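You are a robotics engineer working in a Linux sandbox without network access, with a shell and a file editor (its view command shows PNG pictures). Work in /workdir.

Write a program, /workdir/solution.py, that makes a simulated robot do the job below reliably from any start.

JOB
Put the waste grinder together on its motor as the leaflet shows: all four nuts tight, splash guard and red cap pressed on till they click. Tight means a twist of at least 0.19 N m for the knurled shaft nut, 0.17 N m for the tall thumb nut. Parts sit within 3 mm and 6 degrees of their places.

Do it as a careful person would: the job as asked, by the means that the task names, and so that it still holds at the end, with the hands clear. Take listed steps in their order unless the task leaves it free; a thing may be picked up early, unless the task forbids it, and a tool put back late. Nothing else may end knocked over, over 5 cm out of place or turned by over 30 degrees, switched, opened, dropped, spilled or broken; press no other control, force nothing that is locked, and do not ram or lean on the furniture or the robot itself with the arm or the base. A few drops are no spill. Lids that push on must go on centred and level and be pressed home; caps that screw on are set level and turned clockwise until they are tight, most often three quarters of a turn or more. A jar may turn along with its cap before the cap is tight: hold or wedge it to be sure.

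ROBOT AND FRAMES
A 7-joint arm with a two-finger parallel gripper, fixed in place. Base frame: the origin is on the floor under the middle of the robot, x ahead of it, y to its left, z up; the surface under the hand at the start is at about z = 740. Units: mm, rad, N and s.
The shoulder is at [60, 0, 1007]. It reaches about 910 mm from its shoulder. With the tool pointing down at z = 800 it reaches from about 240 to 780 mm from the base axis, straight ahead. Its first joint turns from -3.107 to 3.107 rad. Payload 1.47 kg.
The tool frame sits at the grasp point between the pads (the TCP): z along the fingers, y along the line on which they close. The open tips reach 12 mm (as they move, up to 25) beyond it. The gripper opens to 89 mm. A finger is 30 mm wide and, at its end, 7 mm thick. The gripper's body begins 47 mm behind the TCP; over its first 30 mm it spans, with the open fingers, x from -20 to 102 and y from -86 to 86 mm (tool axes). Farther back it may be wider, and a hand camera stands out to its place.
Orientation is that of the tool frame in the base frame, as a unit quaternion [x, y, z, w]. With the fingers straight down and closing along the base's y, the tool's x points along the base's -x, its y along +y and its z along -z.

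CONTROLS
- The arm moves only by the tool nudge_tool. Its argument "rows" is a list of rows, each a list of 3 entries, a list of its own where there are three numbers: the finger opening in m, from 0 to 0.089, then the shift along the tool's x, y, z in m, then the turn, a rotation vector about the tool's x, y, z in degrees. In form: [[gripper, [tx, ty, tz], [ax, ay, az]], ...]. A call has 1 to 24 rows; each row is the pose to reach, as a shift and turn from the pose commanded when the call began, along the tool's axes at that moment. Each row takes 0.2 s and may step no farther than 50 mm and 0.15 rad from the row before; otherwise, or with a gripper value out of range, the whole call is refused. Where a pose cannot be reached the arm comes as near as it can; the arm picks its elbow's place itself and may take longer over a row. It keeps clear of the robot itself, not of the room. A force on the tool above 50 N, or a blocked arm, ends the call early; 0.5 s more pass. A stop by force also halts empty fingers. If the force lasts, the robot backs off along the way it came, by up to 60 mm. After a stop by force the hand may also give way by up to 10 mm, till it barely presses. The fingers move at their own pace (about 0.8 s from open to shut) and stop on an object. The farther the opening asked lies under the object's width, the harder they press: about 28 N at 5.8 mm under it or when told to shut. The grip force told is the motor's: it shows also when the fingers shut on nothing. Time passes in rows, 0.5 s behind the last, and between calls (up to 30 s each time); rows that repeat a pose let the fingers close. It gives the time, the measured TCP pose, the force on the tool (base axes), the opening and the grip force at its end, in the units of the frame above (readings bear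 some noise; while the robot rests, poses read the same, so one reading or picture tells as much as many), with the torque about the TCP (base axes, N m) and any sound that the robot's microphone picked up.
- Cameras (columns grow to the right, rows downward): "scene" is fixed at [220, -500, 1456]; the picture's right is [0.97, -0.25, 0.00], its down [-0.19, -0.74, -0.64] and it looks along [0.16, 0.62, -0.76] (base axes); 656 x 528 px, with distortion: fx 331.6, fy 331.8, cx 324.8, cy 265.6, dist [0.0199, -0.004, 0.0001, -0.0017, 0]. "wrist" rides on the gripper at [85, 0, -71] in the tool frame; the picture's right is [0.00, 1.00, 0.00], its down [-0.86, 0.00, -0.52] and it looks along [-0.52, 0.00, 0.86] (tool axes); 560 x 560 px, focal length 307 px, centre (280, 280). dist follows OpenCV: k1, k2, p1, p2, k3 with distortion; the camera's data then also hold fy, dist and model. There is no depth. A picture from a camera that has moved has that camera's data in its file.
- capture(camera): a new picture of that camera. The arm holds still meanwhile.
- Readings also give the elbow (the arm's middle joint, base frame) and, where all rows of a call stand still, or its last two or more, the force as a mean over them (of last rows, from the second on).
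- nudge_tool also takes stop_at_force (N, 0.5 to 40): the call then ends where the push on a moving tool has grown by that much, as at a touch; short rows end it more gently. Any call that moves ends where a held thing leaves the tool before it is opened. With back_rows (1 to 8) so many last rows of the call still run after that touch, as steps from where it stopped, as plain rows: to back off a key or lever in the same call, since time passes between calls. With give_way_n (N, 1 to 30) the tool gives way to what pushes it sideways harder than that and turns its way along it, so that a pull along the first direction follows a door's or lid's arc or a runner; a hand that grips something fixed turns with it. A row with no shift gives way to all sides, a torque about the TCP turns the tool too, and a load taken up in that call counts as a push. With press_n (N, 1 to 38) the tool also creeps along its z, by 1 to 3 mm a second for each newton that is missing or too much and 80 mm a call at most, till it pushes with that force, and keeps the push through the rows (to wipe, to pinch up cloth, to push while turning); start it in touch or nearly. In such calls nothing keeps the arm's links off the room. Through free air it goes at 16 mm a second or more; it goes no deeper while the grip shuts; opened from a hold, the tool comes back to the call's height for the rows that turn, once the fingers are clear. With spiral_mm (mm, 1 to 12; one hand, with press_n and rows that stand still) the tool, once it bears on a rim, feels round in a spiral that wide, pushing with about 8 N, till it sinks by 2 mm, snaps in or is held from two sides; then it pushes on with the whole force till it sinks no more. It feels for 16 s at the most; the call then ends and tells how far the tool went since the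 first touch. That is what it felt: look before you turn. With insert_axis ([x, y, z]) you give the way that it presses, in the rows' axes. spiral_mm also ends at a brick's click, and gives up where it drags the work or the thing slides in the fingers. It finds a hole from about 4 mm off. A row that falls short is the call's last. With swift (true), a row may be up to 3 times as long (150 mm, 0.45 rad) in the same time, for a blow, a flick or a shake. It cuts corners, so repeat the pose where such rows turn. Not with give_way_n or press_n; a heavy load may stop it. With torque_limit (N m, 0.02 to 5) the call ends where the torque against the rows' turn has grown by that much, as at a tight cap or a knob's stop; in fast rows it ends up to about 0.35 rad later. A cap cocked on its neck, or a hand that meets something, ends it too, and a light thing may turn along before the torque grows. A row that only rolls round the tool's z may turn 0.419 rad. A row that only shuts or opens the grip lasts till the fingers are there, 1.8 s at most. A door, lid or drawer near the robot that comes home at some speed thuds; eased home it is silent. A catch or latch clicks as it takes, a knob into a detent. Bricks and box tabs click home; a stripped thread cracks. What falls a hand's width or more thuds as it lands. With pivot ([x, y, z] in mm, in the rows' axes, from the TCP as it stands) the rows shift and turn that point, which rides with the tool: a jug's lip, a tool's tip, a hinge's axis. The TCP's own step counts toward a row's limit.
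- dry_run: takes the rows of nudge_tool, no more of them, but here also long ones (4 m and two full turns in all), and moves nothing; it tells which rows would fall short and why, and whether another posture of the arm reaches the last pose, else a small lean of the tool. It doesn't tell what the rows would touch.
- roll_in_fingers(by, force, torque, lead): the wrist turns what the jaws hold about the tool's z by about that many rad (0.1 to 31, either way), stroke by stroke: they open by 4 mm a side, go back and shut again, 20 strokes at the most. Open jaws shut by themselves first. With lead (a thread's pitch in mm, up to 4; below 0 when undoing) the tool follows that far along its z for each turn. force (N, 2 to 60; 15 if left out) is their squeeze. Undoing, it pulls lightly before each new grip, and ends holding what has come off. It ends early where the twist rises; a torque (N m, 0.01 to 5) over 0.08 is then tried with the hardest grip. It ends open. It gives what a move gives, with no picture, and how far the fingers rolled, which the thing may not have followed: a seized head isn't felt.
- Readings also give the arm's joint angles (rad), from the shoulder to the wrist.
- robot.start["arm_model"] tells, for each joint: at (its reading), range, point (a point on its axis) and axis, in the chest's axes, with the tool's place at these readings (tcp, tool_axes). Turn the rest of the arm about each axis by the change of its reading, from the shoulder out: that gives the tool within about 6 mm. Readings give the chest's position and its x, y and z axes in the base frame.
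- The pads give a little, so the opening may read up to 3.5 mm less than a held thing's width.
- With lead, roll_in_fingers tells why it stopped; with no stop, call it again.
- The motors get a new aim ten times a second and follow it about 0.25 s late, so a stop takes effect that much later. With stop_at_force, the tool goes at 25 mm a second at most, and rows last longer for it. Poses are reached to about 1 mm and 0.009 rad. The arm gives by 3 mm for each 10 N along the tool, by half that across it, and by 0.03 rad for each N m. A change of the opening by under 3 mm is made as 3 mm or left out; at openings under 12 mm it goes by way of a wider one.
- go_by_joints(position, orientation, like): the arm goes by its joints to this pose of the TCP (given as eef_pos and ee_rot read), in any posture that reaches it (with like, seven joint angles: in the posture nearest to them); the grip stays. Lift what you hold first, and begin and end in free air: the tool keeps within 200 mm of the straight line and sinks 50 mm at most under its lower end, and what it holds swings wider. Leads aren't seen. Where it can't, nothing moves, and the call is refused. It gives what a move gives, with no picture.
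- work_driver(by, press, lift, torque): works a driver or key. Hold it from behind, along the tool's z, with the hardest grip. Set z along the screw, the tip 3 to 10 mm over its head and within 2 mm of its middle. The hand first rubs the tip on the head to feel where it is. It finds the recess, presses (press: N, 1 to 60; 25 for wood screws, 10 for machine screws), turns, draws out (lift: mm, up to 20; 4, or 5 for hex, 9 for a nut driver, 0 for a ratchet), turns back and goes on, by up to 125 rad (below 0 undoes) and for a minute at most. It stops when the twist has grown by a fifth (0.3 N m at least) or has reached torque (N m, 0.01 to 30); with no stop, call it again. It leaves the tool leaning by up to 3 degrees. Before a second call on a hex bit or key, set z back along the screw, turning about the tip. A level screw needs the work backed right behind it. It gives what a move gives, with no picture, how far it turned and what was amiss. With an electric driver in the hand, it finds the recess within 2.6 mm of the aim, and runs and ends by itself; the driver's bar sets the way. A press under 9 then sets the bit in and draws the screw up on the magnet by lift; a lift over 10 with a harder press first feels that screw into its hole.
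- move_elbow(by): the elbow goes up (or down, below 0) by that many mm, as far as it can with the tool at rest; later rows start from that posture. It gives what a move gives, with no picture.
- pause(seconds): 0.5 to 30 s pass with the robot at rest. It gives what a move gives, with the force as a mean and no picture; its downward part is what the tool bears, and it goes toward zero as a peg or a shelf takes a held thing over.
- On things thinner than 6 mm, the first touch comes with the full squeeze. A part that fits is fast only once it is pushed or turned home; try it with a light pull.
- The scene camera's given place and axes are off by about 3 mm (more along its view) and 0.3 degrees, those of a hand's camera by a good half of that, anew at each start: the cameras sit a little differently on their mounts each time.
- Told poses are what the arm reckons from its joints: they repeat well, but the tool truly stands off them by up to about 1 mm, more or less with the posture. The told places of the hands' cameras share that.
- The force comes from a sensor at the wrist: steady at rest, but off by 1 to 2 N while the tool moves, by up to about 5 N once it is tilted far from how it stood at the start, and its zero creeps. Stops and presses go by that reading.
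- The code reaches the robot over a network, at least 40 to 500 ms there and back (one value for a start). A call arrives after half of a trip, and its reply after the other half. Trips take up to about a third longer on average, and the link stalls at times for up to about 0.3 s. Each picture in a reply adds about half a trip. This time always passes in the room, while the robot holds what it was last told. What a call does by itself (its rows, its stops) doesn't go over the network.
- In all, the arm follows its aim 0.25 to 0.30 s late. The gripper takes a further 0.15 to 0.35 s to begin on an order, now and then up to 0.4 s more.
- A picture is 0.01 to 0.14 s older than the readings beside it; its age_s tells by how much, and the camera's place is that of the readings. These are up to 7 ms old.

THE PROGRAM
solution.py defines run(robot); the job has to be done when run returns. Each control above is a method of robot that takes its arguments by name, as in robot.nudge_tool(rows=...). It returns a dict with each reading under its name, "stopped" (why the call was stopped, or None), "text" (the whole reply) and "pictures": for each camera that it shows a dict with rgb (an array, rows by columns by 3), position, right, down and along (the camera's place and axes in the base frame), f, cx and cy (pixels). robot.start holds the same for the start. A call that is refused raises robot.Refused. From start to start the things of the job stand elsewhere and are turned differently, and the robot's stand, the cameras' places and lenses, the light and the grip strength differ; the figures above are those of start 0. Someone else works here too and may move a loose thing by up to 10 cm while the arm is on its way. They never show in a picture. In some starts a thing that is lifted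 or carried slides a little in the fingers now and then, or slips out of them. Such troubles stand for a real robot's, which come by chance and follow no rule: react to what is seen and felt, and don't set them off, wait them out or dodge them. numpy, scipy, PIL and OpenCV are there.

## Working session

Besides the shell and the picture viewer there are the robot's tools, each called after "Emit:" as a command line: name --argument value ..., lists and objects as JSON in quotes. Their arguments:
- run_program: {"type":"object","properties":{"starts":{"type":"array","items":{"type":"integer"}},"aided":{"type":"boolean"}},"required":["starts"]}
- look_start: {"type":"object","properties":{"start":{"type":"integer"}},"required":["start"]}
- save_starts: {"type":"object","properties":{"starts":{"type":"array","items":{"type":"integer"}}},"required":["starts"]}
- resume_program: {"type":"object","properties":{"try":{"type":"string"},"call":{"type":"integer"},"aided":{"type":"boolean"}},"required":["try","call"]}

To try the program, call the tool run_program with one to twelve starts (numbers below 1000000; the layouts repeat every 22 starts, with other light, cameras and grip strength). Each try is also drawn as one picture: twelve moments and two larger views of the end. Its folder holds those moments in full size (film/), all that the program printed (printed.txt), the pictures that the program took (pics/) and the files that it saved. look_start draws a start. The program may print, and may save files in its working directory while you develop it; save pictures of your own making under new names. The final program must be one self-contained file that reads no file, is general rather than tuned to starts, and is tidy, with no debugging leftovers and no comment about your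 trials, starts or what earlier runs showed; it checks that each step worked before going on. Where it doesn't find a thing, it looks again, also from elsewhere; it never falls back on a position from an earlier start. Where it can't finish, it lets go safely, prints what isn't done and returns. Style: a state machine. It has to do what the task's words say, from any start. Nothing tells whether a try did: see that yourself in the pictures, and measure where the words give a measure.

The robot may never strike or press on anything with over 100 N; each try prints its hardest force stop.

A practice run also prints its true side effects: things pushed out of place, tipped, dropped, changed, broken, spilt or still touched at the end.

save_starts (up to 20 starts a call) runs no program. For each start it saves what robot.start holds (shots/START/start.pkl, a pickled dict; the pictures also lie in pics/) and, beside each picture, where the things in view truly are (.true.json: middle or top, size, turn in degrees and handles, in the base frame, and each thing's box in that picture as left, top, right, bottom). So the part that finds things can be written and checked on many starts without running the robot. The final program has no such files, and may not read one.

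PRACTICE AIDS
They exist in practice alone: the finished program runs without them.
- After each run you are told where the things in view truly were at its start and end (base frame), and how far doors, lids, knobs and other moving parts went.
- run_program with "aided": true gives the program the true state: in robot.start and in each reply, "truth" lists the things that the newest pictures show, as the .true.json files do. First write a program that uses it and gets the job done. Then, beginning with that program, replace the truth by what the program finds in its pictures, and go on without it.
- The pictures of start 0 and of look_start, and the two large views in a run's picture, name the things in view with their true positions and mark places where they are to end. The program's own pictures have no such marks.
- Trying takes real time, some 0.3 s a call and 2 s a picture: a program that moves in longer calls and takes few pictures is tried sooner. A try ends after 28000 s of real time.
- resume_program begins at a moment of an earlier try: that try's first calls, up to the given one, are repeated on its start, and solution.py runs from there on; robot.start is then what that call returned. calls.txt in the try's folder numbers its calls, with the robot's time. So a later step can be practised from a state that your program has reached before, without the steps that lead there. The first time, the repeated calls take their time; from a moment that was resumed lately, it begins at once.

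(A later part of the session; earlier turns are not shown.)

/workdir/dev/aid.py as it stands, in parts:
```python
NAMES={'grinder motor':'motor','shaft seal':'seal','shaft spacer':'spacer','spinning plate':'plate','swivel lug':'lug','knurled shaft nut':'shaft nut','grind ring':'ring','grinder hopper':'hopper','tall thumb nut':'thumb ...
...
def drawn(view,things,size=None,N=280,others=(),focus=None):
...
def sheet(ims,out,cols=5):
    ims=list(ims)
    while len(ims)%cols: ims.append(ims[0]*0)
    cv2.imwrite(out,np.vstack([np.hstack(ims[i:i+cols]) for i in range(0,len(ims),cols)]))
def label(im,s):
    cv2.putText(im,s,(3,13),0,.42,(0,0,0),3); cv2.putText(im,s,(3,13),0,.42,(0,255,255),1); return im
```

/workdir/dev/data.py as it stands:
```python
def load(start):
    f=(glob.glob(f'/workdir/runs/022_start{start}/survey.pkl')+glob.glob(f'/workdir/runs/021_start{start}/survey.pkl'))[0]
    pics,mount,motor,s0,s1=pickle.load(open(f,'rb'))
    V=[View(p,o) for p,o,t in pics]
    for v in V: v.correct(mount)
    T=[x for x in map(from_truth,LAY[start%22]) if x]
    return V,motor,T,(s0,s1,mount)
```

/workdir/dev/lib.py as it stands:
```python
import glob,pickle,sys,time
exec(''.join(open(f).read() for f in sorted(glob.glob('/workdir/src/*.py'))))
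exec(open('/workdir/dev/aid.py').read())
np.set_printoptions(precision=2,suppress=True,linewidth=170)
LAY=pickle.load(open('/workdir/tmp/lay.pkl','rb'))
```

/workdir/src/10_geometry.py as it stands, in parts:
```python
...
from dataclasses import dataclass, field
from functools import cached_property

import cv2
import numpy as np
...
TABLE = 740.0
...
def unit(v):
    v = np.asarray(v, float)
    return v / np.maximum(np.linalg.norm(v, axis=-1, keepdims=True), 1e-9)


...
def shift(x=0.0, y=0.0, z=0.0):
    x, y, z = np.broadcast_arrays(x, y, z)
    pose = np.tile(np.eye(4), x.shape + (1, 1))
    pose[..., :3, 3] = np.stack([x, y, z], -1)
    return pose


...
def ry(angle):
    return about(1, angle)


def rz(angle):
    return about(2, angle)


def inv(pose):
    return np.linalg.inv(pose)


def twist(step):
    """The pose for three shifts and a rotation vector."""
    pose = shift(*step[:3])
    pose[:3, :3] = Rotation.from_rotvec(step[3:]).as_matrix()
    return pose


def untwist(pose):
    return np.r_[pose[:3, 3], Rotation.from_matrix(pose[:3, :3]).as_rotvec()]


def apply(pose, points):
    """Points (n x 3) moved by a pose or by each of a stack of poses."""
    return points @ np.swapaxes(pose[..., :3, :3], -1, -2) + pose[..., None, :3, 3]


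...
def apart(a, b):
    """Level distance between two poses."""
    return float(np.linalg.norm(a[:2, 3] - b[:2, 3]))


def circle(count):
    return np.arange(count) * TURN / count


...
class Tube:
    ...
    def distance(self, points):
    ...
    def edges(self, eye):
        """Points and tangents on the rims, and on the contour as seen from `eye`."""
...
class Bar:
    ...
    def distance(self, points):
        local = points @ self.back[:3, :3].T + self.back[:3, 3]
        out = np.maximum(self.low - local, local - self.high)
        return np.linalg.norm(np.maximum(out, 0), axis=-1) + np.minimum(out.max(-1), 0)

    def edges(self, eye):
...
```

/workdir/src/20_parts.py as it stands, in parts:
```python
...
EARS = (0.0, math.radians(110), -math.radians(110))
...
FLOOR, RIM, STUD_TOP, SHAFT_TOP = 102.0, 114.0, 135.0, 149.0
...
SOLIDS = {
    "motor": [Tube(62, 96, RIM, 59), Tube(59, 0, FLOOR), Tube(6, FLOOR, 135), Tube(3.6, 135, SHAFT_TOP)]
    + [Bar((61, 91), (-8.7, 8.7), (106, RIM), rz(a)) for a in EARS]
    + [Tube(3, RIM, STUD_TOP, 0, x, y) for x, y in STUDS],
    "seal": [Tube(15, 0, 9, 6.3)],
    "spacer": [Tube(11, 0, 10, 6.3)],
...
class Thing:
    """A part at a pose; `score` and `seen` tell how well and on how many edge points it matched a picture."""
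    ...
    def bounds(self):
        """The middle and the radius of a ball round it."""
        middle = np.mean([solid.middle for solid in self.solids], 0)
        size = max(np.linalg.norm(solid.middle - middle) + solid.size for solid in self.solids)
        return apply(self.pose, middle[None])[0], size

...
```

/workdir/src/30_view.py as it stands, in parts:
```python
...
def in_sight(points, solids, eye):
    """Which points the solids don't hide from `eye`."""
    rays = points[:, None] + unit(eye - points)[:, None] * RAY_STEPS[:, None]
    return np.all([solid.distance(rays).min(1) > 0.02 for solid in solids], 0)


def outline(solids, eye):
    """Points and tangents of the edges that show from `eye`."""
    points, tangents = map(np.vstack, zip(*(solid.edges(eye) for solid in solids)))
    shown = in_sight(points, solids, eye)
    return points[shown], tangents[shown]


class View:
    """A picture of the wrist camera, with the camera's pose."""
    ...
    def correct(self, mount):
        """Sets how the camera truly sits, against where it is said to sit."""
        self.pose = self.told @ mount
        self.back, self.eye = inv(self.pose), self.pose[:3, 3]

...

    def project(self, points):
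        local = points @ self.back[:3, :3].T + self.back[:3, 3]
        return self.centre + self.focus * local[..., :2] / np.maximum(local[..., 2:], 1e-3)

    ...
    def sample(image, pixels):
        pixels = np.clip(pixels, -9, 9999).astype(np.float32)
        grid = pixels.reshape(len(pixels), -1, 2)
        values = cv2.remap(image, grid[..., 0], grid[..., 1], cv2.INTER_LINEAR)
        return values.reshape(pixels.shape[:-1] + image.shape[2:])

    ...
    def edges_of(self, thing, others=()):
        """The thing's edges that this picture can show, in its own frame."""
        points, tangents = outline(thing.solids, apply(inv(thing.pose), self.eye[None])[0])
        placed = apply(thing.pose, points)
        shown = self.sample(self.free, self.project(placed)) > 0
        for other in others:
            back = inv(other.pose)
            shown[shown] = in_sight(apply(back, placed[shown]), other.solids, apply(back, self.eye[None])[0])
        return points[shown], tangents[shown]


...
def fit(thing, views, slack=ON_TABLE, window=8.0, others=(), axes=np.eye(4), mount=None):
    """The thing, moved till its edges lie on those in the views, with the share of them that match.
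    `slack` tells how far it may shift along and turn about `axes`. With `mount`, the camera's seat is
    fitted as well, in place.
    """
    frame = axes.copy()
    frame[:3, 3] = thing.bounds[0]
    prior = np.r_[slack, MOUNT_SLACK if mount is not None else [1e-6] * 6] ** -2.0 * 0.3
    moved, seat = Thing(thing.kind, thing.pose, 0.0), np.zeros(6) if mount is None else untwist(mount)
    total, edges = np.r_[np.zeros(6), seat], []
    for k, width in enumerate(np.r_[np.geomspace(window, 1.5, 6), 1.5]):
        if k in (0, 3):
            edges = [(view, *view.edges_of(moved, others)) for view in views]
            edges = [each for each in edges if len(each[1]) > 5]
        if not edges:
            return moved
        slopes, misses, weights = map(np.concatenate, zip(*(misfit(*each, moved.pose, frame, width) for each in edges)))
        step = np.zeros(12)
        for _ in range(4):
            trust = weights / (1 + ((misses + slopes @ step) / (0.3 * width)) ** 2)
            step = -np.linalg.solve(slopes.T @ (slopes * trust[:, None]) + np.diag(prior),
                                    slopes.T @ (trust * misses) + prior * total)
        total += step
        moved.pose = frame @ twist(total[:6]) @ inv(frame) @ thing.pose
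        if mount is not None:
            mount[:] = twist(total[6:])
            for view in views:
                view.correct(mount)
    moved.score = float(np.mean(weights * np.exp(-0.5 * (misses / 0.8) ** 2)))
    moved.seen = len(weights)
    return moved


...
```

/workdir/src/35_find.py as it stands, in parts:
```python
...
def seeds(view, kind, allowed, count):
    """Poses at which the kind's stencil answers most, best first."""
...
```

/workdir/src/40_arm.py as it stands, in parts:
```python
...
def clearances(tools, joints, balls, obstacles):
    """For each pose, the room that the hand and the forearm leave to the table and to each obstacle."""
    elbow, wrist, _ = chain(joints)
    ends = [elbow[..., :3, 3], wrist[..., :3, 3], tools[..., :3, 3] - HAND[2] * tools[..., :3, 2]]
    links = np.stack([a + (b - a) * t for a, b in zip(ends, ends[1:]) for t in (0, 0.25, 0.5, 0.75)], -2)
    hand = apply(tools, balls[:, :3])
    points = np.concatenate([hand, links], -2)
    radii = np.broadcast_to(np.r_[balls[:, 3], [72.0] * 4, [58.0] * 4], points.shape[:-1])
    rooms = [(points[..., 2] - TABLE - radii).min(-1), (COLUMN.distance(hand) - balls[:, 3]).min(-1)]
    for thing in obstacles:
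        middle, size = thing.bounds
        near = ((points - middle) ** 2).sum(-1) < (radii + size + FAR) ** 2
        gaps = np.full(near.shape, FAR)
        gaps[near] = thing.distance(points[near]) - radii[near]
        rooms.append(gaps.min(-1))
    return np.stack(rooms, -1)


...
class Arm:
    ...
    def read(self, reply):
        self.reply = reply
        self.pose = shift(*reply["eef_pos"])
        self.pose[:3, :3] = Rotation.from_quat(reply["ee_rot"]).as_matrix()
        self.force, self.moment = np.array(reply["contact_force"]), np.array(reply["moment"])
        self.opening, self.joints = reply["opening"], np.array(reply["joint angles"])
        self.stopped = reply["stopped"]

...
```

View /workdir/tmp/a.png

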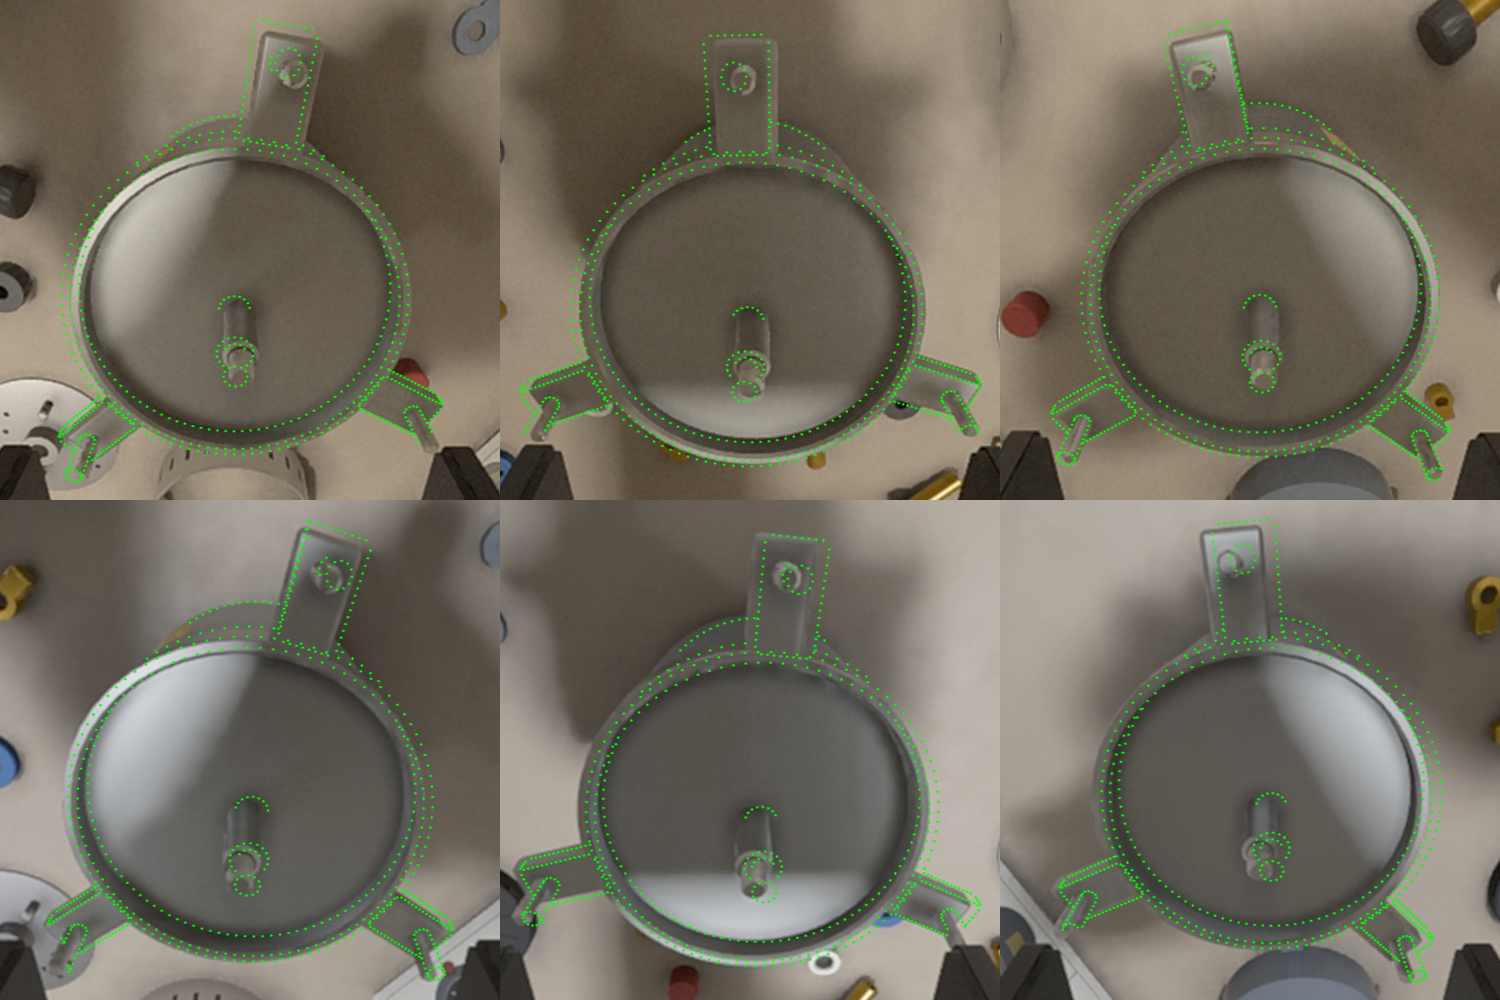

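```bash
cd /workdir && python - <<'E'
p='src/30_view.py'; s=open(p).read()
s=s.replace('''    for k, width in enumerate(np.r_[np.geomspace(window, 1.5, 6), 1.5]):
        if k in (0, 3):''','''    for k, width in enumerate(np.r_[np.geomspace(window, 1.5, 6), 1.5]):
        for view in views if mount is not None else ():
            view.correct(mount)
        if k in (0, 3):''').replace('''            mount[:] = twist(total[6:])
            for view in views:
                view.correct(mount)
''','''            mount[:] = twist(total[6:])
''')
open(p,'w').write(s)
p='src/35_find.py'; s=open(p).read()
s+='''

def gauge_motor(views, rough):
    """The motor and the camera's seat on the hand, from views all round it."""
    rims = [pose for view in views for pose in seeds(view, "motor", lambda point: apart(shift(*point), rough) < 25, 1)]
    centred = shift(*np.mean([pose - rough for pose in rims or [rough]], 0)[:3, 3]) @ rough
    fits = []
    for turn in EARS:
        motor, mount = Thing("motor", centred @ rz(turn)), np.eye(4)
        for window in (12, 6, 3):
            motor = fit(motor, views, window=window, mount=mount)
        fits.append((motor, mount))
    return max(fits, key=lambda each: each[0].score)
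'''
open(p,'w').write(s)
E
cat > tmp/t8.py <<'E'
exec(open('/workdir/dev/lib.py').read()); exec(open('/workdir/dev/data.py').read())
out={}
rng=np.random.default_rng(0)
for s in range(22,43):
    V,M,T,x=load(s); B=[t for t in T if t.kind=='motor'][0].pose
    o=[]
    for k in range(2):
        for v in V: v.correct(np.eye(4))
        m,mount=gauge_motor(V[3:6],B@shift(*rng.normal(0,4,2))@rz(rng.choice(EARS)+rng.normal(0,.02)))
        o.append('%.2f %s %s'%(m.score,(untwist(inv(B)@m.pose)*57.3**(np.arange(6)//3))[[0,1,5]],untwist(mount)*57.3**(np.arange(6)//3)))
    print(s,*o); out[s]=(m.pose,mount)
pickle.dump(out,open('tmp/gauge.pkl','wb'))
E
time python tmp/t8.py
```

```text
22 0.52 [ 0.5  -0.04  0.14] [-0.42 -1.19  0.67 -0.25  0.14  0.11] 0.52 [ 0.5  -0.04  0.15] [-0.43 -1.17  0.67 -0.25  0.15  0.11]
23 0.55 [ 0.03 -0.58 -0.05] [ 0.6   0.06 -0.02 -0.37 -0.09 -0.08] 0.55 [ 0.03 -0.58 -0.05] [ 0.6   0.06 -0.02 -0.37 -0.08 -0.08]
24 0.49 [ 0.15 -0.38 -0.18] [ 0.02 -0.99 -1.32 -0.39  0.04  0.01] 0.49 [ 0.15 -0.38 -0.18] [ 0.04 -1.   -1.31 -0.39  0.03  0.  ]
25 0.59 [ 0.76 -0.47  0.2 ] [ 1.   -1.65  1.76 -0.44 -0.17 -0.13] 0.59 [ 0.76 -0.47  0.2 ] [ 1.   -1.66  1.76 -0.44 -0.17 -0.13]
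26 0.54 [ 0.94 -0.69  0.04] [ 2.91  1.   -1.26 -0.13 -0.22 -0.23] 0.54 [ 0.94 -0.7   0.04] [ 2.88  0.99 -1.27 -0.14 -0.21 -0.23]
27 0.64 [-0.07  0.08 -0.07] [-0.39 -0.78 -0.75 -0.38  0.13  0.12] 0.64 [-0.07  0.08 -0.07] [-0.41 -0.77 -0.75 -0.38  0.14  0.12]
28 0.60 [ 0.72  0.07 -0.1 ] [ 0.13  0.68  1.09 -0.23 -0.   -0.01] 0.60 [ 0.72  0.07 -0.1 ] [ 0.12  0.68  1.09 -0.23 -0.   -0.01]
29 0.62 [ 0.15  0.49 -0.1 ] [-0.7  -1.21 -3.02 -0.21 -0.18 -0.07] 0.62 [ 0.15  0.49 -0.09] [-0.7  -1.21 -3.01 -0.22 -0.18 -0.07]
30 0.66 [ 0.52 -0.23 -0.02] [ 0.13 -0.88  1.52 -0.44  0.06  0.01] 0.66 [ 0.52 -0.23 -0.02] [ 0.13 -0.89  1.52 -0.44  0.06  0.01]
31 0.50 [ 0.35 -0.24 -0.03] [ 0.46 -1.03 -1.46 -0.4  -0.01  0.02] 0.50 [ 0.35 -0.24 -0.03] [ 0.46 -1.01 -1.46 -0.4  -0.01  0.02]
32 0.58 [ 0.82 -0.36 -0.23] [-1.63 -1.89 -2.7  -0.52 -0.01  0.04] 0.58 [ 0.82 -0.36 -0.24] [-1.66 -1.86 -2.7  -0.51 -0.    0.05]
33 0.65 [0.61 0.46 0.18] [ 0.41 -1.01 -1.27 -0.39  0.22  0.13] 0.65 [0.61 0.46 0.18] [ 0.42 -1.01 -1.27 -0.39  0.22  0.13]
34 0.64 [-0.26  0.31 -0.01] [ 0.28 -1.78 -0.32 -0.05 -0.02 -0.06] 0.64 [-0.26  0.31 -0.01] [ 0.28 -1.78 -0.32 -0.05 -0.02 -0.06]
35 0.57 [ 0.9   0.19 -0.07] [ 2.16 -1.08 -0.4  -0.24  0.31  0.11] 0.57 [ 0.9   0.19 -0.07] [ 2.15 -1.07 -0.41 -0.24  0.31  0.12]
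36 0.58 [-0.18  0.51  0.14] [ 1.21 -0.53  2.06 -0.35  0.14  0.04] 0.58 [-0.18  0.51  0.14] [ 1.21 -0.52  2.06 -0.35  0.14  0.04]
37 0.55 [-0.76 -0.02  0.04] [ 0.55 -0.03 -1.71 -0.22  0.17  0.04] 0.55 [-0.76 -0.02  0.04] [ 0.53 -0.04 -1.71 -0.22  0.18  0.04]
38 0.64 [-0.23 -0.32  0.22] [ 1.49 -0.12 -1.64 -0.28  0.04 -0.07] 0.64 [-0.23 -0.32  0.23] [ 1.5  -0.12 -1.64 -0.28  0.04 -0.07]
39 0.63 [-0.59 -0.69 -0.14] [ 0.37 -2.21 -1.36 -0.34  0.04 -0.02] 0.63 [-0.59 -0.69 -0.14] [ 0.36 -2.21 -1.35 -0.34  0.04 -0.02]
40 0.66 [1.14 0.04 0.05] [-0.84 -0.78  1.67 -0.31 -0.15 -0.06] 0.66 [1.14 0.03 0.05] [-0.86 -0.79  1.67 -0.31 -0.14 -0.06]
41 0.55 [ 0.44 -0.4   0.22] [ 1.16  0.84 -3.07 -0.38  0.16  0.05] 0.55 [ 0.44 -0.4   0.21] [ 1.12  0.88 -3.07 -0.37  0.17  0.05]
42 0.59 [-0.63  0.26 -0.2 ] [-0.45 -0.09  0.67 -0.44 -0.03  0.04] 0.59 [-0.63  0.26 -0.2 ] [-0.44 -0.1   0.68 -0.44 -0.03  0.04]
real	1m13.483s
user	1m13.663s
sys	0m0.192s
```

```bash
cd /workdir && cat > dev/data.py <<'E'
GAUGE=pickle.load(open('/workdir/tmp/gauge.pkl','rb'))
def load(start):
    f=(glob.glob(f'/workdir/runs/022_start{start}/survey.pkl')+glob.glob(f'/workdir/runs/021_start{start}/survey.pkl'))[0]
    pics,mount,motor,s0,s1=pickle.load(open(f,'rb'))
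    V=[View(p,o) for p,o,t in pics]
    for v in V: v.correct(GAUGE[start][1])
    T=[x for x in map(from_truth,LAY[start%22]) if x]
    return V,GAUGE[start][0],T,(s0,s1,mount)
E
cat > tmp/t9.py <<'E'
exec(open('/workdir/dev/lib.py').read()); exec(open('/workdir/dev/data.py').read())
def ring(r,z,n=12): a=circle(n); return np.c_[r*np.cos(a),r*np.sin(a),z+0*a]
PR={'seal':ring(10.5,9),'spacer':ring(8.6,10),'cap':ring(6,18.6),'shaft nut':ring(8.5,16),'lug':np.c_[np.linspace(7,14,6),np.zeros(6),np.ones(6)*11],'guard':ring(34,14.7),'plate':ring(22,4),'hopper':ring(52,48),'holder':np.c_[np.linspace(-55,55,12),np.ones(12)*11,np.ones(12)*8.5],'ring':ring(55.6,40)}
S={}
for s in range(22,43):
    V,M,T,x=load(s)
    for t in T:
        if t.kind=='motor': continue
        if t.kind=='thumb nut': probes={'head':np.c_[0*np.ones(6),np.zeros(6),np.linspace(42,51,6)],'body':np.c_[0*np.ones(6),np.zeros(6),np.linspace(5,30,6)]}
        else: probes={t.kind:PR[t.kind]}
        for k,p in probes.items():
            o=[]
            for v in V[6:]:
                P=apply(t.pose,p); px=v.project(P)
                if not (v.sample(v.free,px)>0).all(): continue
                if not all(in_sight(apply(inv(u.pose),P),u.solids,apply(inv(u.pose),v.eye[None])[0]).all() for u in T if u is not t and u.kind in('motor','hopper')): continue
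                c,size=t.bounds; R=ring(size+8,TABLE,24)+c*[1,1,0]; rp=v.project(R); ok=v.sample(v.free,rp)>0
                if ok.sum()<5: continue
                r=np.log(np.median(v.sample(v.smooth,px),0)+3)-np.log(np.median(v.sample(v.smooth,rp[ok]),0)+3)
                o.append([r.mean(),r[0]-r[1],r[1]-r[2]])
            if o: S.setdefault(k,[]).append(o)
for k,L in S.items():
    A=np.vstack(L); Mn=np.array([np.median(o,0) for o in L])
    print(k,len(L),'min views',min(map(len,L)))
    print('   single',*np.percentile(A,[1,10,50,90,99],axis=0).T); print('   median',*np.percentile(Mn,[0,50,100],axis=0).T)
E
time python tmp/t9.py
```

```text
seal 25 min views 2
   single [-0.72 -0.49 -0.4  -0.34 -0.21] [-0.63 -0.58 -0.49 -0.45 -0.42] [-0.66 -0.62 -0.55 -0.51 -0.49]
   median [-0.46 -0.4  -0.33] [-0.59 -0.49 -0.42] [-0.63 -0.55 -0.51]
spacer 21 min views 2
   single [0.14 0.27 0.36 0.46 0.57] [-0.1  -0.08 -0.07 -0.05 -0.04] [-0.14 -0.1  -0.08 -0.07 -0.05]
   median [0.28 0.37 0.56] [-0.1  -0.07 -0.04] [-0.11 -0.08 -0.06]
plate 22 min views 3
   single [-0.49 -0.27  0.09  0.73  0.93] [-0.18 -0.12 -0.07 -0.05 -0.03] [-0.2  -0.17 -0.11 -0.08 -0.07]
   median [-0.46  0.14  0.43] [-0.14 -0.07 -0.05] [-0.14 -0.11 -0.08]
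lug 44 min views 2
   single [-0.9  -0.74 -0.26  0.36  0.56] [-0.12 -0.06  0.17  0.23  0.26] [-0.07  0.39  0.94  1.23  1.51]
   median [-0.74 -0.23  0.23] [-0.    0.17  0.24] [0.42 0.94 1.3 ]
ring 21 min views 2
   single [-0.17 -0.08  0.06  0.28  0.59] [-0.08 -0.05 -0.02 -0.01 -0.  ] [-0.12 -0.08 -0.04 -0.01 -0.01]
   median [-0.05  0.07  0.28] [-0.04 -0.02 -0.01] [-0.06 -0.04 -0.01]
shaft nut 24 min views 2
   single [-0.97 -0.91 -0.73 -0.46 -0.32] [-0.08 -0.07 -0.06 -0.04 -0.01] [-0.14 -0.13 -0.11 -0.09 -0.06]
   median [-0.86 -0.7  -0.46] [-0.07 -0.06 -0.05] [-0.13 -0.11 -0.08]
head 66 min views 1
   single [-0.97 -0.46 -0.1   0.05  0.53] [-0.07 -0.02 -0.    0.03  0.23] [-0.15 -0.03 -0.    0.05  1.09]
   median [-0.87 -0.08  0.14] [-0.06 -0.    0.2 ] [-0.19 -0.    0.96]
body 66 min views 1
   single [-1.14 -0.84 -0.36 -0.08  0.3 ] [-0.03 -0.    0.06  0.18  0.26] [-0.03 -0.    0.2   0.61  1.05]
   median [-0.98 -0.36  0.06] [-0.05  0.05  0.25] [0.01 0.19 1.21]
guard 24 min views 1
   single [-1.53 -1.31 -1.15 -0.95 -0.52] [-0.13 -0.08 -0.06 -0.02  0.04] [-0.2  -0.15 -0.12 -0.08 -0.03]
   median [-1.24 -1.15 -0.85] [-0.08 -0.06 -0.03] [-0.15 -0.12 -0.07]
cap 25 min views 1
   single [-0.68 -0.55 -0.44 -0.22 -0.  ] [0.36 0.49 0.76 0.86 0.89] [-0.1  -0.08 -0.04  0.    0.06]
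   median [-0.56 -0.41 -0.22] [0.52 0.76 0.85] [-0.08 -0.04 -0.01]
holder 20 min views 1
   single [-0.44 -0.23 -0.04  0.05  0.1 ] [0.06 0.07 0.08 0.11 0.14] [0.1  0.11 0.14 0.18 0.2 ]
   median [-0.49 -0.05  0.03] [0.06 0.09 0.13] [0.11 0.14 0.18]
hopper 16 min views 2
   single [-0.72 -0.58 -0.42 -0.33 -0.14] [-0.16 -0.16 -0.13 -0.11 -0.09] [-0.22 -0.21 -0.18 -0.14 -0.09]
   median [-0.52 -0.42 -0.2 ] [-0.15 -0.13 -0.12] [-0.2  -0.18 -0.16]
real	0m2.320s
user	0m2.424s
sys	0m0.096s
```

```bash
cd /workdir && cat tmp/lay.py; cat > tmp/t10.py <<'E'
exec(open('/workdir/dev/lib.py').read())
from collections import Counter
for L in range(22):
    c=Counter(t['name'] for t in LAY[L])
    for k,n in c.items():
        if k in NAMES and n!={'swivel lug':2,'tall thumb nut':3}.get(k,1): print(L,k,[t['centre'] for t in LAY[L] if t['name']==k])
    print(L,[k for k in NAMES if k not in c],end=' ')
print([t for t in LAY[4] if 'thumb' in t['name']])
E
python tmp/t10.py
```

```text
import pickle, json, numpy as np
LAY={}
for i in range(80):
    th=LAY.setdefault(i%22,{})
    for c in ['scene','wrist']:
        for t in json.load(open(f'shots/{i}/pics/000_{c}.true.json'))['things']:
            th[(t['name'],tuple(t['centre']))]=t
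pickle.dump({k:list(v.values()) for k,v in LAY.items()},open('tmp/lay.pkl','wb'))
for i,th in LAY.items():
    m=[t for t in th.values() if t['name']=='grinder motor']
    if not m: print(i,'no motor'); continue
    m=m[0]; a=np.radians(m['yaw']+90); R=np.array([[np.cos(a),np.sin(a)],[-np.sin(a),np.cos(a)]])
    f=lambda p:'%d,%d'%tuple(R@(np.array(p[:2])-m['centre'][:2]))
    sn=lambda n:{'tall thumb nut':'T','knurled shaft nut':'kn','swivel lug':'L'}.get(n,n.split()[-1][:4])
    print(i,int(m['yaw']+90),'base',f([60,0]),'|',' '.join(f"{sn(t['name'])} {f(t['centre'])}" for k,t in sorted(th.items()) if t is not m))
for i in range(0,80):
    s=pickle.load(open(f'shots/{i}/start.pkl','rb'))
    if abs(s['joint angles'][2])>0.3 or i<3: print(i,s['joint angles'],s['elbow'],s['eef_pos'],round(s['pictures']['wrist']['f']))
0 shaft seal [[294.0, 265.0, 744.0], [295.0, 265.0, 744.0]]
0 grinder hopper [[560.0, 254.0, 781.0], [560.0, 253.0, 781.0]]
0 knurled shaft nut [[632.0, -73.0, 748.0], [632.0, -74.0, 748.0]]
0 tall thumb nut [[276.0, 98.0, 750.0], [332.0, -300.0, 751.0], [363.0, 53.0, 751.0], [363.0, 52.0, 751.0]]
0 inlet cap [[349.0, -70.0, 749.0], [349.0, -71.0, 749.0]]
0 [] 1 [] 2 [] 3 swivel lug [[290.0, 379.0, 746.0], [369.0, 199.0, 746.0], [369.0, 198.0, 746.0]]
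3 grinder hopper [[577.0, 396.0, 781.0], [578.0, 396.0, 781.0]]
3 tall thumb nut [[328.0, 67.0, 750.0], [342.0, -206.0, 750.0], [260.0, -202.0, 750.0], [328.0, 66.0, 750.0], [260.0, -203.0, 750.0]]
3 inlet cap [[363.0, 18.0, 749.0], [363.0, 17.0, 749.0]]
3 [] 4 shaft seal [[286.0, 419.0, 744.0], [286.0, 420.0, 744.0]]
4 grinder hopper [[596.0, 462.0, 781.0], [596.0, 463.0, 781.0]]
4 inlet cap [[632.0, 192.0, 749.0], [632.0, 193.0, 749.0]]
4 [] 5 [] 6 shaft seal [[559.0, -84.0, 744.0], [560.0, -83.0, 744.0]]
6 swivel lug [[410.0, 4.0, 746.0], [425.0, -277.0, 746.0], [426.0, -277.0, 746.0]]
6 splash guard [[478.0, 308.0, 748.0], [477.0, 308.0, 748.0]]
6 nut holder [[430.0, -175.0, 751.0], [429.0, -175.0, 751.0]]
6 [] 7 spinning plate [[474.0, 40.0, 748.0], [474.0, 39.0, 748.0]]
7 grind ring [[611.0, 159.0, 760.0], [611.0, 158.0, 760.0]]
7 grinder hopper [[552.0, 587.0, 781.0], [553.0, 586.0, 781.0]]
7 knurled shaft nut [[325.0, 274.0, 748.0], [325.0, 273.0, 748.0]]
7 splash guard [[354.0, 592.0, 748.0], [355.0, 592.0, 748.0]]
7 inlet cap [[616.0, 318.0, 749.0], [616.0, 317.0, 749.0]]
7 [] 8 [] 9 [] 10 [] 11 [] 12 [] 13 splash guard [[163.0, 410.0, 748.0], [163.0, 411.0, 748.0]]
13 [] 14 [] 15 shaft seal [[351.0, -279.0, 744.0], [351.0, -280.0, 744.0]]
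15 swivel lug [[305.0, -382.0, 746.0], [337.0, -334.0, 746.0], [304.0, -382.0, 746.0]]
15 tall thumb nut [[139.0, -447.0, 755.0], [68.0, -550.0, 751.0], [301.0, -486.0, 750.0], [300.0, -486.0, 750.0]]
15 grinder motor [[430.0, -430.0, 814.0], [429.0, -430.0, 814.0]]
15 ['nut holder'] 16 [] 17 ['nut holder'] 18 [] 19 grinder hopper [[638.0, 200.0, 781.0], [637.0, 201.0, 781.0]]
19 knurled shaft nut [[449.0, -117.0, 748.0], [450.0, -117.0, 748.0]]
19 tall thumb nut [[529.0, -325.0, 750.0], [557.0, -122.0, 751.0], [456.0, -37.0, 750.0], [529.0, -324.0, 750.0]]
19 [] 20 [] 21 swivel lug [[353.0, 306.0, 746.0], [436.0, 116.0, 746.0], [436.0, 115.0, 746.0]]
21 grind ring [[666.0, -63.0, 760.0], [665.0, -63.0, 760.0]]
21 ['nut holder'] [{'name': 'tall thumb nut', 'centre': [350.0, 289.0, 750.0], 'size': [25.0, 25.0, 54.0], 'yaw': 28.0, 'tilt': 82, 'foot_top_z': [730.0, 770.0], 'box': [326, 274, 342, 287]}, {'name': 'tall thumb nut', 'centre': [374.0, 216.0, 760.0], 'size': [25.0, 25.0, 54.0], 'yaw': 87.0, 'tilt': 109, 'foot_top_z': [739.0, 781.0], 'box': [339, 287, 349, 299]}, {'name': 'tall thumb nut', 'centre': [481.0, -65.0, 751.0], 'size': [25.0, 25.0, 54.0], 'yaw': -39.0, 'tilt': 82, 'foot_top_z': [734.0, 767.0], 'box': [392, 360, 414, 371]}]
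```

```bash
cd /workdir && python - <<'E'
import pickle,numpy as np
LAY=pickle.load(open('tmp/lay.pkl','rb'))
for L in LAY:
    o=[]
    for t in LAY[L]:
        if not any(u['name']==t['name'] and np.abs(np.array(u['centre'])-t['centre']).max()<3 for u in o): o.append(t)
    LAY[L]=o
pickle.dump(LAY,open('tmp/lay.pkl','wb'))
E
cat > src/35_find.py <<'E'


# ---------------------------------------------------------------- finding things

LYING = shift(z=6.9) @ ry(math.radians(82))
ABOVE = np.array([0, 0, 1e4])


def hoop(radius, z):
    return np.c_[radius * np.cos(circle(12)), radius * np.sin(circle(12)), np.full(12, z)]


@dataclass
class Look:
    """What marks a kind: its edges at `level`, tried in `yaws`, then all its edges in `spins`.

    At the points of `paint` its lightness, redness and yellowness against the table lie within `tint`.
    """
    level: float
    paint: np.ndarray
    tint: tuple = ((-9, 9), (-0.3, 0.12), (-0.35, 0.12))
    yaws: tuple = (0.0,)
    spins: tuple = (0.0,)
    rest: np.ndarray = field(default_factory=lambda: np.eye(4))


DARK = ((-9, -0.25), (-0.25, 0.15), (-0.35, 0.12))
BRASS = ((-9, 9), (-0.15, 0.4), (0.25, 9))
LOOKS = {
    "motor": Look(RIM, hoop(40, FLOOR), spins=circle(240)),
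    "hopper": Look(81.5, hoop(52, 48), ((-9, 0.2), (-0.3, -0.04), (-0.4, -0.05)), spins=circle(180)),
    "plate": Look(4, hoop(22, 4), ((-9, 9), (-0.3, 0.02), (-0.35, 0)), spins=circle(90)[:45]),
    "ring": Look(40, hoop(55.6, 40)),
    "guard": Look(14.7, hoop(34, 14.7), DARK),
    "holder": Look(8.5, hoop(14, 8.5) * [4, 1, 1], ((-1, 0.5), (0.02, 0.3), (0.04, 0.4)), circle(90)[:45]),
    "thumb nut": Look(10, np.linspace([0, 0, 5], [0, 0, 28], 12), BRASS, circle(32), rest=shift(-27) @ LYING),
    "seal": Look(9, hoop(10.5, 9), ((-9, 9), (-9, -0.25), (-9, -0.28))),
    "cap": Look(18.6, hoop(6, 18.6), ((-9, 9), (0.27, 9), (-0.3, 0.25))),
    "shaft nut": Look(16, hoop(8.5, 16), DARK),
    "spacer": Look(10, hoop(8.6, 10), ((0.03, 9), (-0.25, 0.05), (-0.3, 0.05))),
    "lug": Look(11, np.linspace([6, 0, 11], [14, 0, 11], 12), BRASS, circle(20)),
}


def edge_field(image, valid):
    """Each pixel's edge as the cosine and sine of twice its direction, scaled by its clearness."""
    gx, gy = cv2.Sobel(image, -1, 1, 0) / 8, cv2.Sobel(image, -1, 0, 1) / 8
    field = np.dstack([(gy * gy - gx * gx).sum(2), -2 * (gx * gy).sum(2)])
    size = np.linalg.norm(field, axis=2) + 1e-6
    clear = np.clip((np.sqrt(size) / (image.mean(2) + 25) - 0.015) / 0.06, 0, 1) * valid
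    return field * (clear / size)[..., None].astype(np.float32)


def doubled(directions):
    x, y = np.moveaxis(unit(directions), -1, 0)
    return np.stack([x * x - y * y, 2 * x * y], -1)


def stencil(kind, yaw, grain):
    """A kernel that answers the kind's edges in a plan view."""
    look = LOOKS[kind]
    pose = rz(yaw) @ look.rest
    solids = SOLIDS[kind] if len(look.spins) == 1 else [s for s in SOLIDS[kind] if not s.middle[:2].any()]
    points, tangents = outline(solids, apply(inv(pose), ABOVE[None])[0])
    points, tangents = apply(pose, points), tangents @ pose[:3, :3].T
    keep = (np.abs(points[:, 2] - look.level) < (16 if kind == "thumb nut" else 0.5)) & (np.abs(tangents[:, 2]) < 0.8)
    cells = np.round(points[keep, :2] / grain).astype(int)
    half = np.abs(cells).max()
    kernel = np.zeros((2 * half + 1, 2 * half + 1, 2), np.float32)
    np.add.at(kernel, (cells[:, 1] + half, cells[:, 0] + half), doubled(tangents[keep, :2]) / keep.sum())
    return kernel


def seeds(views, kind, middle, reach, count, others=(), allowed=None):
    """Poses within `reach` of `middle` at which the kind's stencil answers most in the merged views, best first."""
    look = LOOKS[kind]
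    grain = max((views[0].eye[2] - TABLE - look.level) / views[0].focus, 0.9) * (1.4 if kind == "holder" else 1)
    steps = np.arange(-reach - 70, reach + 70, grain)
    plane = np.stack(np.broadcast_arrays(*np.meshgrid(middle[0] + steps, middle[1] + steps), TABLE + look.level), -1)
    fields, counts = 0, 0
    for view in views:
        pixels = view.project(plane)
        valid = view.sample(view.beside(others, look.level), pixels) > 0
        fields, counts = fields + edge_field(view.sample(view.smooth, pixels), valid), counts + valid
    merged = (fields / (counts + 0.3)[..., None]).astype(np.float32)
    answers = np.array([sum(cv2.filter2D(merged[..., k], -1, kernel[..., k]) for k in (0, 1))
                        for kernel in (stencil(kind, yaw, grain) for yaw in look.yaws)])
    best = answers.max(0) * (np.abs(plane[..., :2] - middle[:2]).max(-1) < reach)
    rows, columns = np.nonzero((best > 0.15) & (best >= cv2.dilate(best, np.ones((11, 11)))))
    poses = (shift(*plane[i, j, :2], TABLE) @ rz(look.yaws[answers[:, i, j].argmax()]) @ look.rest
             for _, i, j in sorted(zip(best[rows, columns], rows, columns), reverse=True))
    return list(islice(filter(allowed, poses), count)) if allowed else list(islice(poses, count))


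def likeliest(views, kind, poses, eye=ABOVE):
    """Of many poses, the one at which the kind's edges, as they show from `eye`, lie best on those in the views."""
    points, tangents = outline(SOLIDS[kind], eye)
    answers = 0
    for view in views:
        pixels = view.project(apply(poses, points))
        along = view.project(apply(poses, points + 0.1 * tangents)) - pixels
        answers += (view.sample(view.field, pixels) * doubled(along)).sum((1, 2))
    return poses[answers.argmax()]


def painted(thing, views):
    """Whether the thing has its kind's colour in a good share of the views that show it."""
    look, (middle, size), votes = LOOKS[thing.kind], thing.bounds, []
    for view in views:
        spots = [view.project(points) for points in (apply(thing.pose, look.paint), hoop(size + 8, TABLE) + middle * [1, 1, 0])]
        spots = [pixels[view.sample(view.free, pixels) > 0] for pixels in spots]
        if min(map(len, spots)) > 4:
            own, table = (np.log(np.median(view.sample(view.smooth, pixels), 0) + 3) for pixels in spots)
            tint = np.r_[np.mean(own - table), -np.diff(own - table)]
            votes.append(all(low < value < high for value, (low, high) in zip(tint, look.tint)))
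    return bool(votes) and np.mean(votes) > 0.3


def candidates(views, kind, middle, reach, count, others=(), allowed=None):
    """The kind, fitted at its best seeds that have its colour; best first."""
    def likely(pose):
        return (allowed is None or allowed(Thing(kind, pose))) and painted(Thing(kind, pose), views)

    found = []
    for pose in seeds(views, kind, middle, reach, count, others, likely):
        if len(LOOKS[kind].spins) > 1:
            pose = fit(Thing(kind, pose), views, (9, 9, 0.03, 1e-4, 1e-4, 1e-4), 3, others).pose
            pose = likeliest(views, kind, pose @ rz(LOOKS[kind].spins))
        found.append(fit(Thing(kind, pose), views, window=3, others=others))
    return sorted(found, key=lambda each: -each.score)


def find_leaflet(views, bench):
    x, y, yaw = (each.ravel() for each in np.meshgrid(
        np.arange(160, 270, 4.0), np.arange(-170, 130, 4.0), np.radians(np.arange(-7, 7.1, 1))))
    pose = likeliest(views, "leaflet", bench @ shift(x, y) @ rz(yaw), np.array([-1e4, 0, 1e4]))
    return fit(Thing("leaflet", pose), views, window=4)


def gauge_motor(views, rough):
    """The motor and the camera's seat on the hand, from views all round it."""
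    rims = [pose for view in views for pose in seeds([view], "motor", rough[:3, 3], 25, 1)]
    centred = shift(*np.mean([pose - rough for pose in rims or [rough]], 0)[:3, 3]) @ rough
    fits = []
    for turn in EARS:
        motor, mount = Thing("motor", centred @ rz(turn)), np.eye(4)
        for window in (12, 6, 3):
            motor = fit(motor, views, window=window, mount=mount)
        fits.append((motor, mount))
    return max(fits, key=lambda each: each[0].score)
E
python - <<'E'
p='/workdir/src/10_geometry.py'; s=open(p).read()
s=s.replace('from functools import cached_property\n','from functools import cached_property\nfrom itertools import islice\n')
open(p,'w').write(s)
p='/workdir/src/30_view.py'; s=open(p).read()
s=s.replace('''    def project(self, points):''','''    def beside(self, things, level):
        """The pixels in which neither the fingers nor the things hide what lies at a level over the table."""
        free = self.free.copy()
        for thing in things:
            for solid in thing.solids:
                points = apply(thing.pose, solid.edges(solid.middle)[0])
                if points[:, 2].max() > TABLE + level - 6 and apply(self.back, points)[:, 2].min() > 10:
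                    cv2.fillConvexPoly(free, cv2.convexHull(self.project(points).astype(np.int32)), 0)
        return free

    def project(self, points):''')
s=s.replace('''        for other in others:
            back = inv(other.pose)
''','''        middle, size = thing.bounds
        for other in others:
            centre, radius = other.bounds
            if np.linalg.norm(np.cross(centre - middle, unit(self.eye - middle))) > radius + size or not shown.any():
                continue
            back = inv(other.pose)
''')
s=s.replace('''        points, tangents = outline(thing.solids, apply(inv(thing.pose), self.eye[None])[0])
        placed = apply(thing.pose, points)
''','''        if not self.sample(self.free, self.project(thing.skin)).any():
            return np.zeros((2, 0, 3))
        points, tangents = outline(thing.solids, apply(inv(thing.pose), self.eye[None])[0])
        placed = apply(thing.pose, points)
''')
open(p,'w').write(s)
E
cat > tmp/t11.py <<'E'
exec(open('/workdir/dev/lib.py').read()); exec(open('/workdir/dev/data.py').read())
COUNT={'lug':2,'thumb nut':3}
for s in map(int,sys.argv[1:]):
    V,M,T,x=load(s); V=V[6:]; t0=time.time()
    leaf=find_leaflet(V,M); known=[Thing('motor',M),leaf]; o=[]
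    def allowed(t):
        c=t.bounds[0]; x,y,_=apply(inv(M),c[None])[0]
        return -262<x<320 and -385<y<330 and all(np.hypot(*(c-k.bounds[0])[:2])>12 and k.distance(c[None])[0]>3 for k in known)
    for kind in list(LOOKS)[1:]:
        n=COUNT.get(kind,1)
        C=candidates(V,kind,(M@shift(30,-30))[:3,3],440,n+3,known,allowed)
        def err(c): return min([np.hypot(*(c.bounds[0]-t.bounds[0])[:2]) for t in T if t.kind==kind] or [0])
        known+=C[:n]
        bad=len(C)<n or any(err(c)>(9 if kind=='thumb nut' else 3) for c in C[:n])
        o.append(kind[:3]+('!!' if bad else '')+':'+','.join('%d'%(c.score*100)+('(%d)'%err(c) if bad else '') for c in C[:n])+'/'+','.join('%d'%(c.score*100) for c in C[n:n+1]))
    print(s,*o,'%.0fs'%(time.time()-t0),flush=True)
E
export OMP_NUM_THREADS=1 OPENBLAS_NUM_THREADS=1; python tmp/t11.py $(seq 22 32) > tmp/o1 & python tmp/t11.py $(seq 33 42) > tmp/o2; wait; cat tmp/o1 tmp/o2
```

```text
22 hop:59/11 pla:63/24 rin:44/16 gua:53/16 hol:63/29 thu!!:62(11),59(10),56(8)/37 sea:74/ cap:65/ sha:65/27 spa:69/23 lug:60,57/44 22s
23 hop:61/ pla:59/29 rin:56/15 gua:61/16 hol:60/35 thu!!:66(14),53(12),53(12)/31 sea:74/ cap:71/ sha:70/30 spa:64/25 lug:70,63/46 20s
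24 hop:58/16 pla:56/25 rin:53/13 gua:55/19 hol:52/29 thu!!:55(9),53(10),49(10)/30 sea:68/ cap:63/ sha:62/27 spa:68/38 lug:58,58/51 22s
25 hop:62/ pla:63/25 rin:57/13 gua:64/18 hol:72/35 thu!!:62(9),56(9),41(30)/32 sea:78/ cap:75/ sha:71/44 spa:78/22 lug:72,71/54 22s
26 hop:58/ pla:56/22 rin:52/10 gua:57/12 hol:62/23 thu!!:59(10),57(12),43(1)/33 sea:75/ cap:62/ sha:64/21 spa:75/22 lug!!:58(0),47(3)/39 23s
27 hop:69/ pla:65/26 rin:63/16 gua:72/18 hol:69/38 thu!!:76(10),70(9),61(9)/39 sea:80/ cap:78/ sha:77/34 spa:84/31 lug:76,74/55 23s
28 hop:63/ pla:72/27 rin:60/12 gua:60/18 hol:65/30 thu!!:74(11),64(9),63(11)/40 sea:78/ cap:79/ sha:73/25 spa:71/21 lug:70,64/53 23s
29 hop:63/12 pla:64/25 rin:59/20 gua:64/15 hol:66/33 thu!!:67(10),62(10),59(12)/43 sea:74/ cap:66/ sha:81/27 spa:81/19 lug:71,70/52 23s
30 hop:71/ pla:72/29 rin:63/17 gua:73/23 hol:73/32 thu!!:76(9),66(10),66(9)/39 sea:82/ cap:83/ sha:84/31 spa:84/19 lug:79,72/52 22s
31 hop:57/ pla:55/24 rin:58/17 gua:55/18 hol:60/29 thu!!:64(10),62(9),58(10)/35 sea:75/ cap:68/ sha:58/25 spa:63/22 lug:57,56/51 21s
32 hop:65/ pla:64/30 rin:59/16 gua:66/26 hol:62/33 thu!!:69(10),63(10),44(14)/40 sea:77/ cap:77/ sha:70/33 spa:80/28 lug:70,68/51 22s
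33 hop:72/ pla:70/31 rin:70/20 gua:63/28 hol:71/33 thu!!:76(10),70(9),68(9)/33 sea:80/ cap:80/ sha:79/36 spa:78/24 lug:75,56/51 22s
34 hop:69/ pla:73/30 rin:62/15 gua:65/13 hol:73/31 thu!!:71(8),70(10),66(9)/43 sea:82/ cap:74/ sha:81/31 spa:84/35 lug:77,70/58 21s
35 hop:62/11 pla:63/23 rin:52/13 gua:62/16 hol:59/30 thu!!:66(9),60(12),55(13)/46 sea:76/ cap:66/ sha:68/30 spa:68/19 lug:61,58/46 23s
36 hop:64/ pla:58/27 rin:57/14 gua:67/20 hol:65/36 thu!!:67(10),64(9),60(9)/43 sea:75/ cap:77/ sha:75/37 spa:76/24 lug:68,67/51 22s
37 hop:58/ pla:57/28 rin:55/22 gua:63/15 hol:60/32 thu!!:59(8),50(12),49(11)/29 sea:77/ cap:68/ sha:73/45 spa:75/39 lug:73,67/53 24s
38 hop:59/14 pla:65/24 rin:60/16 gua:66/16 hol:71/30 thu!!:75(11),67(9),63(8)/35 sea:75/ cap:76/ sha:79/34 spa:77/20 lug:75,72/55 24s
39 hop:62/13 pla:69/29 rin:58/13 gua:62/19 hol:67/32 thu!!:71(10),60(9),59(10)/35 sea:77/ cap:72/ sha:75/35 spa:81/27 lug:75,72/54 24s
40 hop:69/ pla:73/27 rin:82/24 gua:71/18 hol:75/37 thu!!:73(10),71(11),68(10)/33 sea:82/ cap:78/ sha:86/28 spa:82/26 lug:77,73/57 23s
41 hop:57/ pla:60/29 rin:52/16 gua!!:57(3)/23 hol:57/15 thu!!:60(8),54(10),52(13)/28 sea:74/ cap:69/ sha:70/33 spa:76/17 lug:71,64/47 21s
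42 hop:56/ pla:62/36 rin:53/21 gua:61/20 hol:63/16 thu!!:66(11),62(9),58(11)/32 sea:74/ cap:74/ sha:64/35 spa:76/41 lug:70,70/55 23s
```

```bash
cd /workdir && cat > tmp/t11.py <<'E'
exec(open('/workdir/dev/lib.py').read()); exec(open('/workdir/dev/data.py').read())
COUNT={'lug':2,'thumb nut':3}
def mid(t): return (t.pose@shift(z=26.8))[:3,3] if t.kind=='thumb nut' else t.bounds[0]
ims=[]
for s in map(int,sys.argv[2:]):
    V,M,T,x=load(s); V=V[6:]; t0=time.time()
    leaf=find_leaflet(V,M); known=[Thing('motor',M),leaf]; o=[]
    def allowed(t):
        c=t.bounds[0]; x,y,_=apply(inv(M),c[None])[0]
        return -262<x<320 and -385<y<330 and all(np.hypot(*(c-k.bounds[0])[:2])>12 and k.distance(c[None])[0]>3 for k in known)
    for kind in list(LOOKS)[1:]:
        n=COUNT.get(kind,1)
        C=candidates(V,kind,(M@shift(30,-30))[:3,3],440,n+3,known,allowed); A=[];R=[]
        for c in C:
            if allowed(c):
                if len(A)<n: A.append(c); known.append(c)
                else: R.append(c)
        def err(c): return min([np.hypot(*(mid(c)-mid(t))[:2]) for t in T if t.kind==kind] or [0])
        bad=len(A)<n or any(err(c)>2.7 for c in A)
        if bad or kind in('lug','thumb nut'): o.append(kind[:3]+('!!' if bad else '')+':'+','.join('%d'%(c.score*100)+('(%d)'%err(c) if bad else '') for c in A)+'/'+','.join('%d'%(c.score*100) for c in R[:1]))
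        for c in [c for c in A if err(c)>2.7 or c.score<.5]+[c for c in R[:1] if c.score>.45]:
            v=min(V,key=lambda v:np.linalg.norm(v.project(mid(c))-[280,230])); ims.append(label(drawn(v,[c],size=40,N=200),f'{s} {kind} {c.score:.2f} {c in A}'))
    print(s,*o,'%.0fs'%(time.time()-t0),flush=True)
pickle.dump(ims,open(sys.argv[1],'wb'))
E
export OMP_NUM_THREADS=1 OPENBLAS_NUM_THREADS=1; python tmp/t11.py tmp/i1 $(seq 22 32) > tmp/o1 & python tmp/t11.py tmp/i2 $(seq 33 42) > tmp/o2; wait; cat tmp/o1 tmp/o2; python -c "
exec(open('/workdir/dev/lib.py').read())
sheet(pickle.load(open('tmp/i1','rb'))+pickle.load(open('tmp/i2','rb')),'tmp/a.png',7)"
```

```text
22 thu:62,59,56/ lug:60,57/ 23s
23 thu!!:66(1),53(2),53(2)/ lug:70,63/ 21s
24 thu:55,53,49/ lug:58,58/ 22s
25 thu!!:62(1),56(1),41(22)/31 lug:72,71/ 21s
26 thu:59,57,43/ lug!!:58(0)/ 21s
27 thu:76,70,61/ lug:76,74/ 21s
28 gua!!:60(2)/ thu:74,64,63/ lug:70,64/ 21s
29 thu:67,62,59/ lug:71,70/ 24s
30 thu:76,66,66/29 lug:79,72/ 22s
31 thu:64,62,58/ lug:57,56/ 22s
32 thu!!:69(1),63(2),44(4)/ lug:70,68/ 19s
33 thu:76,70,68/ lug!!:75(0),47(10)/ 21s
34 thu:71,70,66/ lug:77,70/ 21s
35 thu!!:66(0),60(0),55(3)/ lug:61,58/ 23s
36 thu:67,64,60/27 lug:68,67/ 21s
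37 thu!!:59(2),50(0),29(33)/ lug:73,67/ 22s
38 thu:75,67,63/ lug:75,72/ 23s
39 thu:71,60,59/ lug:75,72/ 24s
40 thu:73,71,68/ lug:77,73/ 22s
41 gua!!:57(3)/ thu:60,54,52/ lug:71,64/ 21s
42 thu:66,62,58/ lug:70,70/ 21s
```

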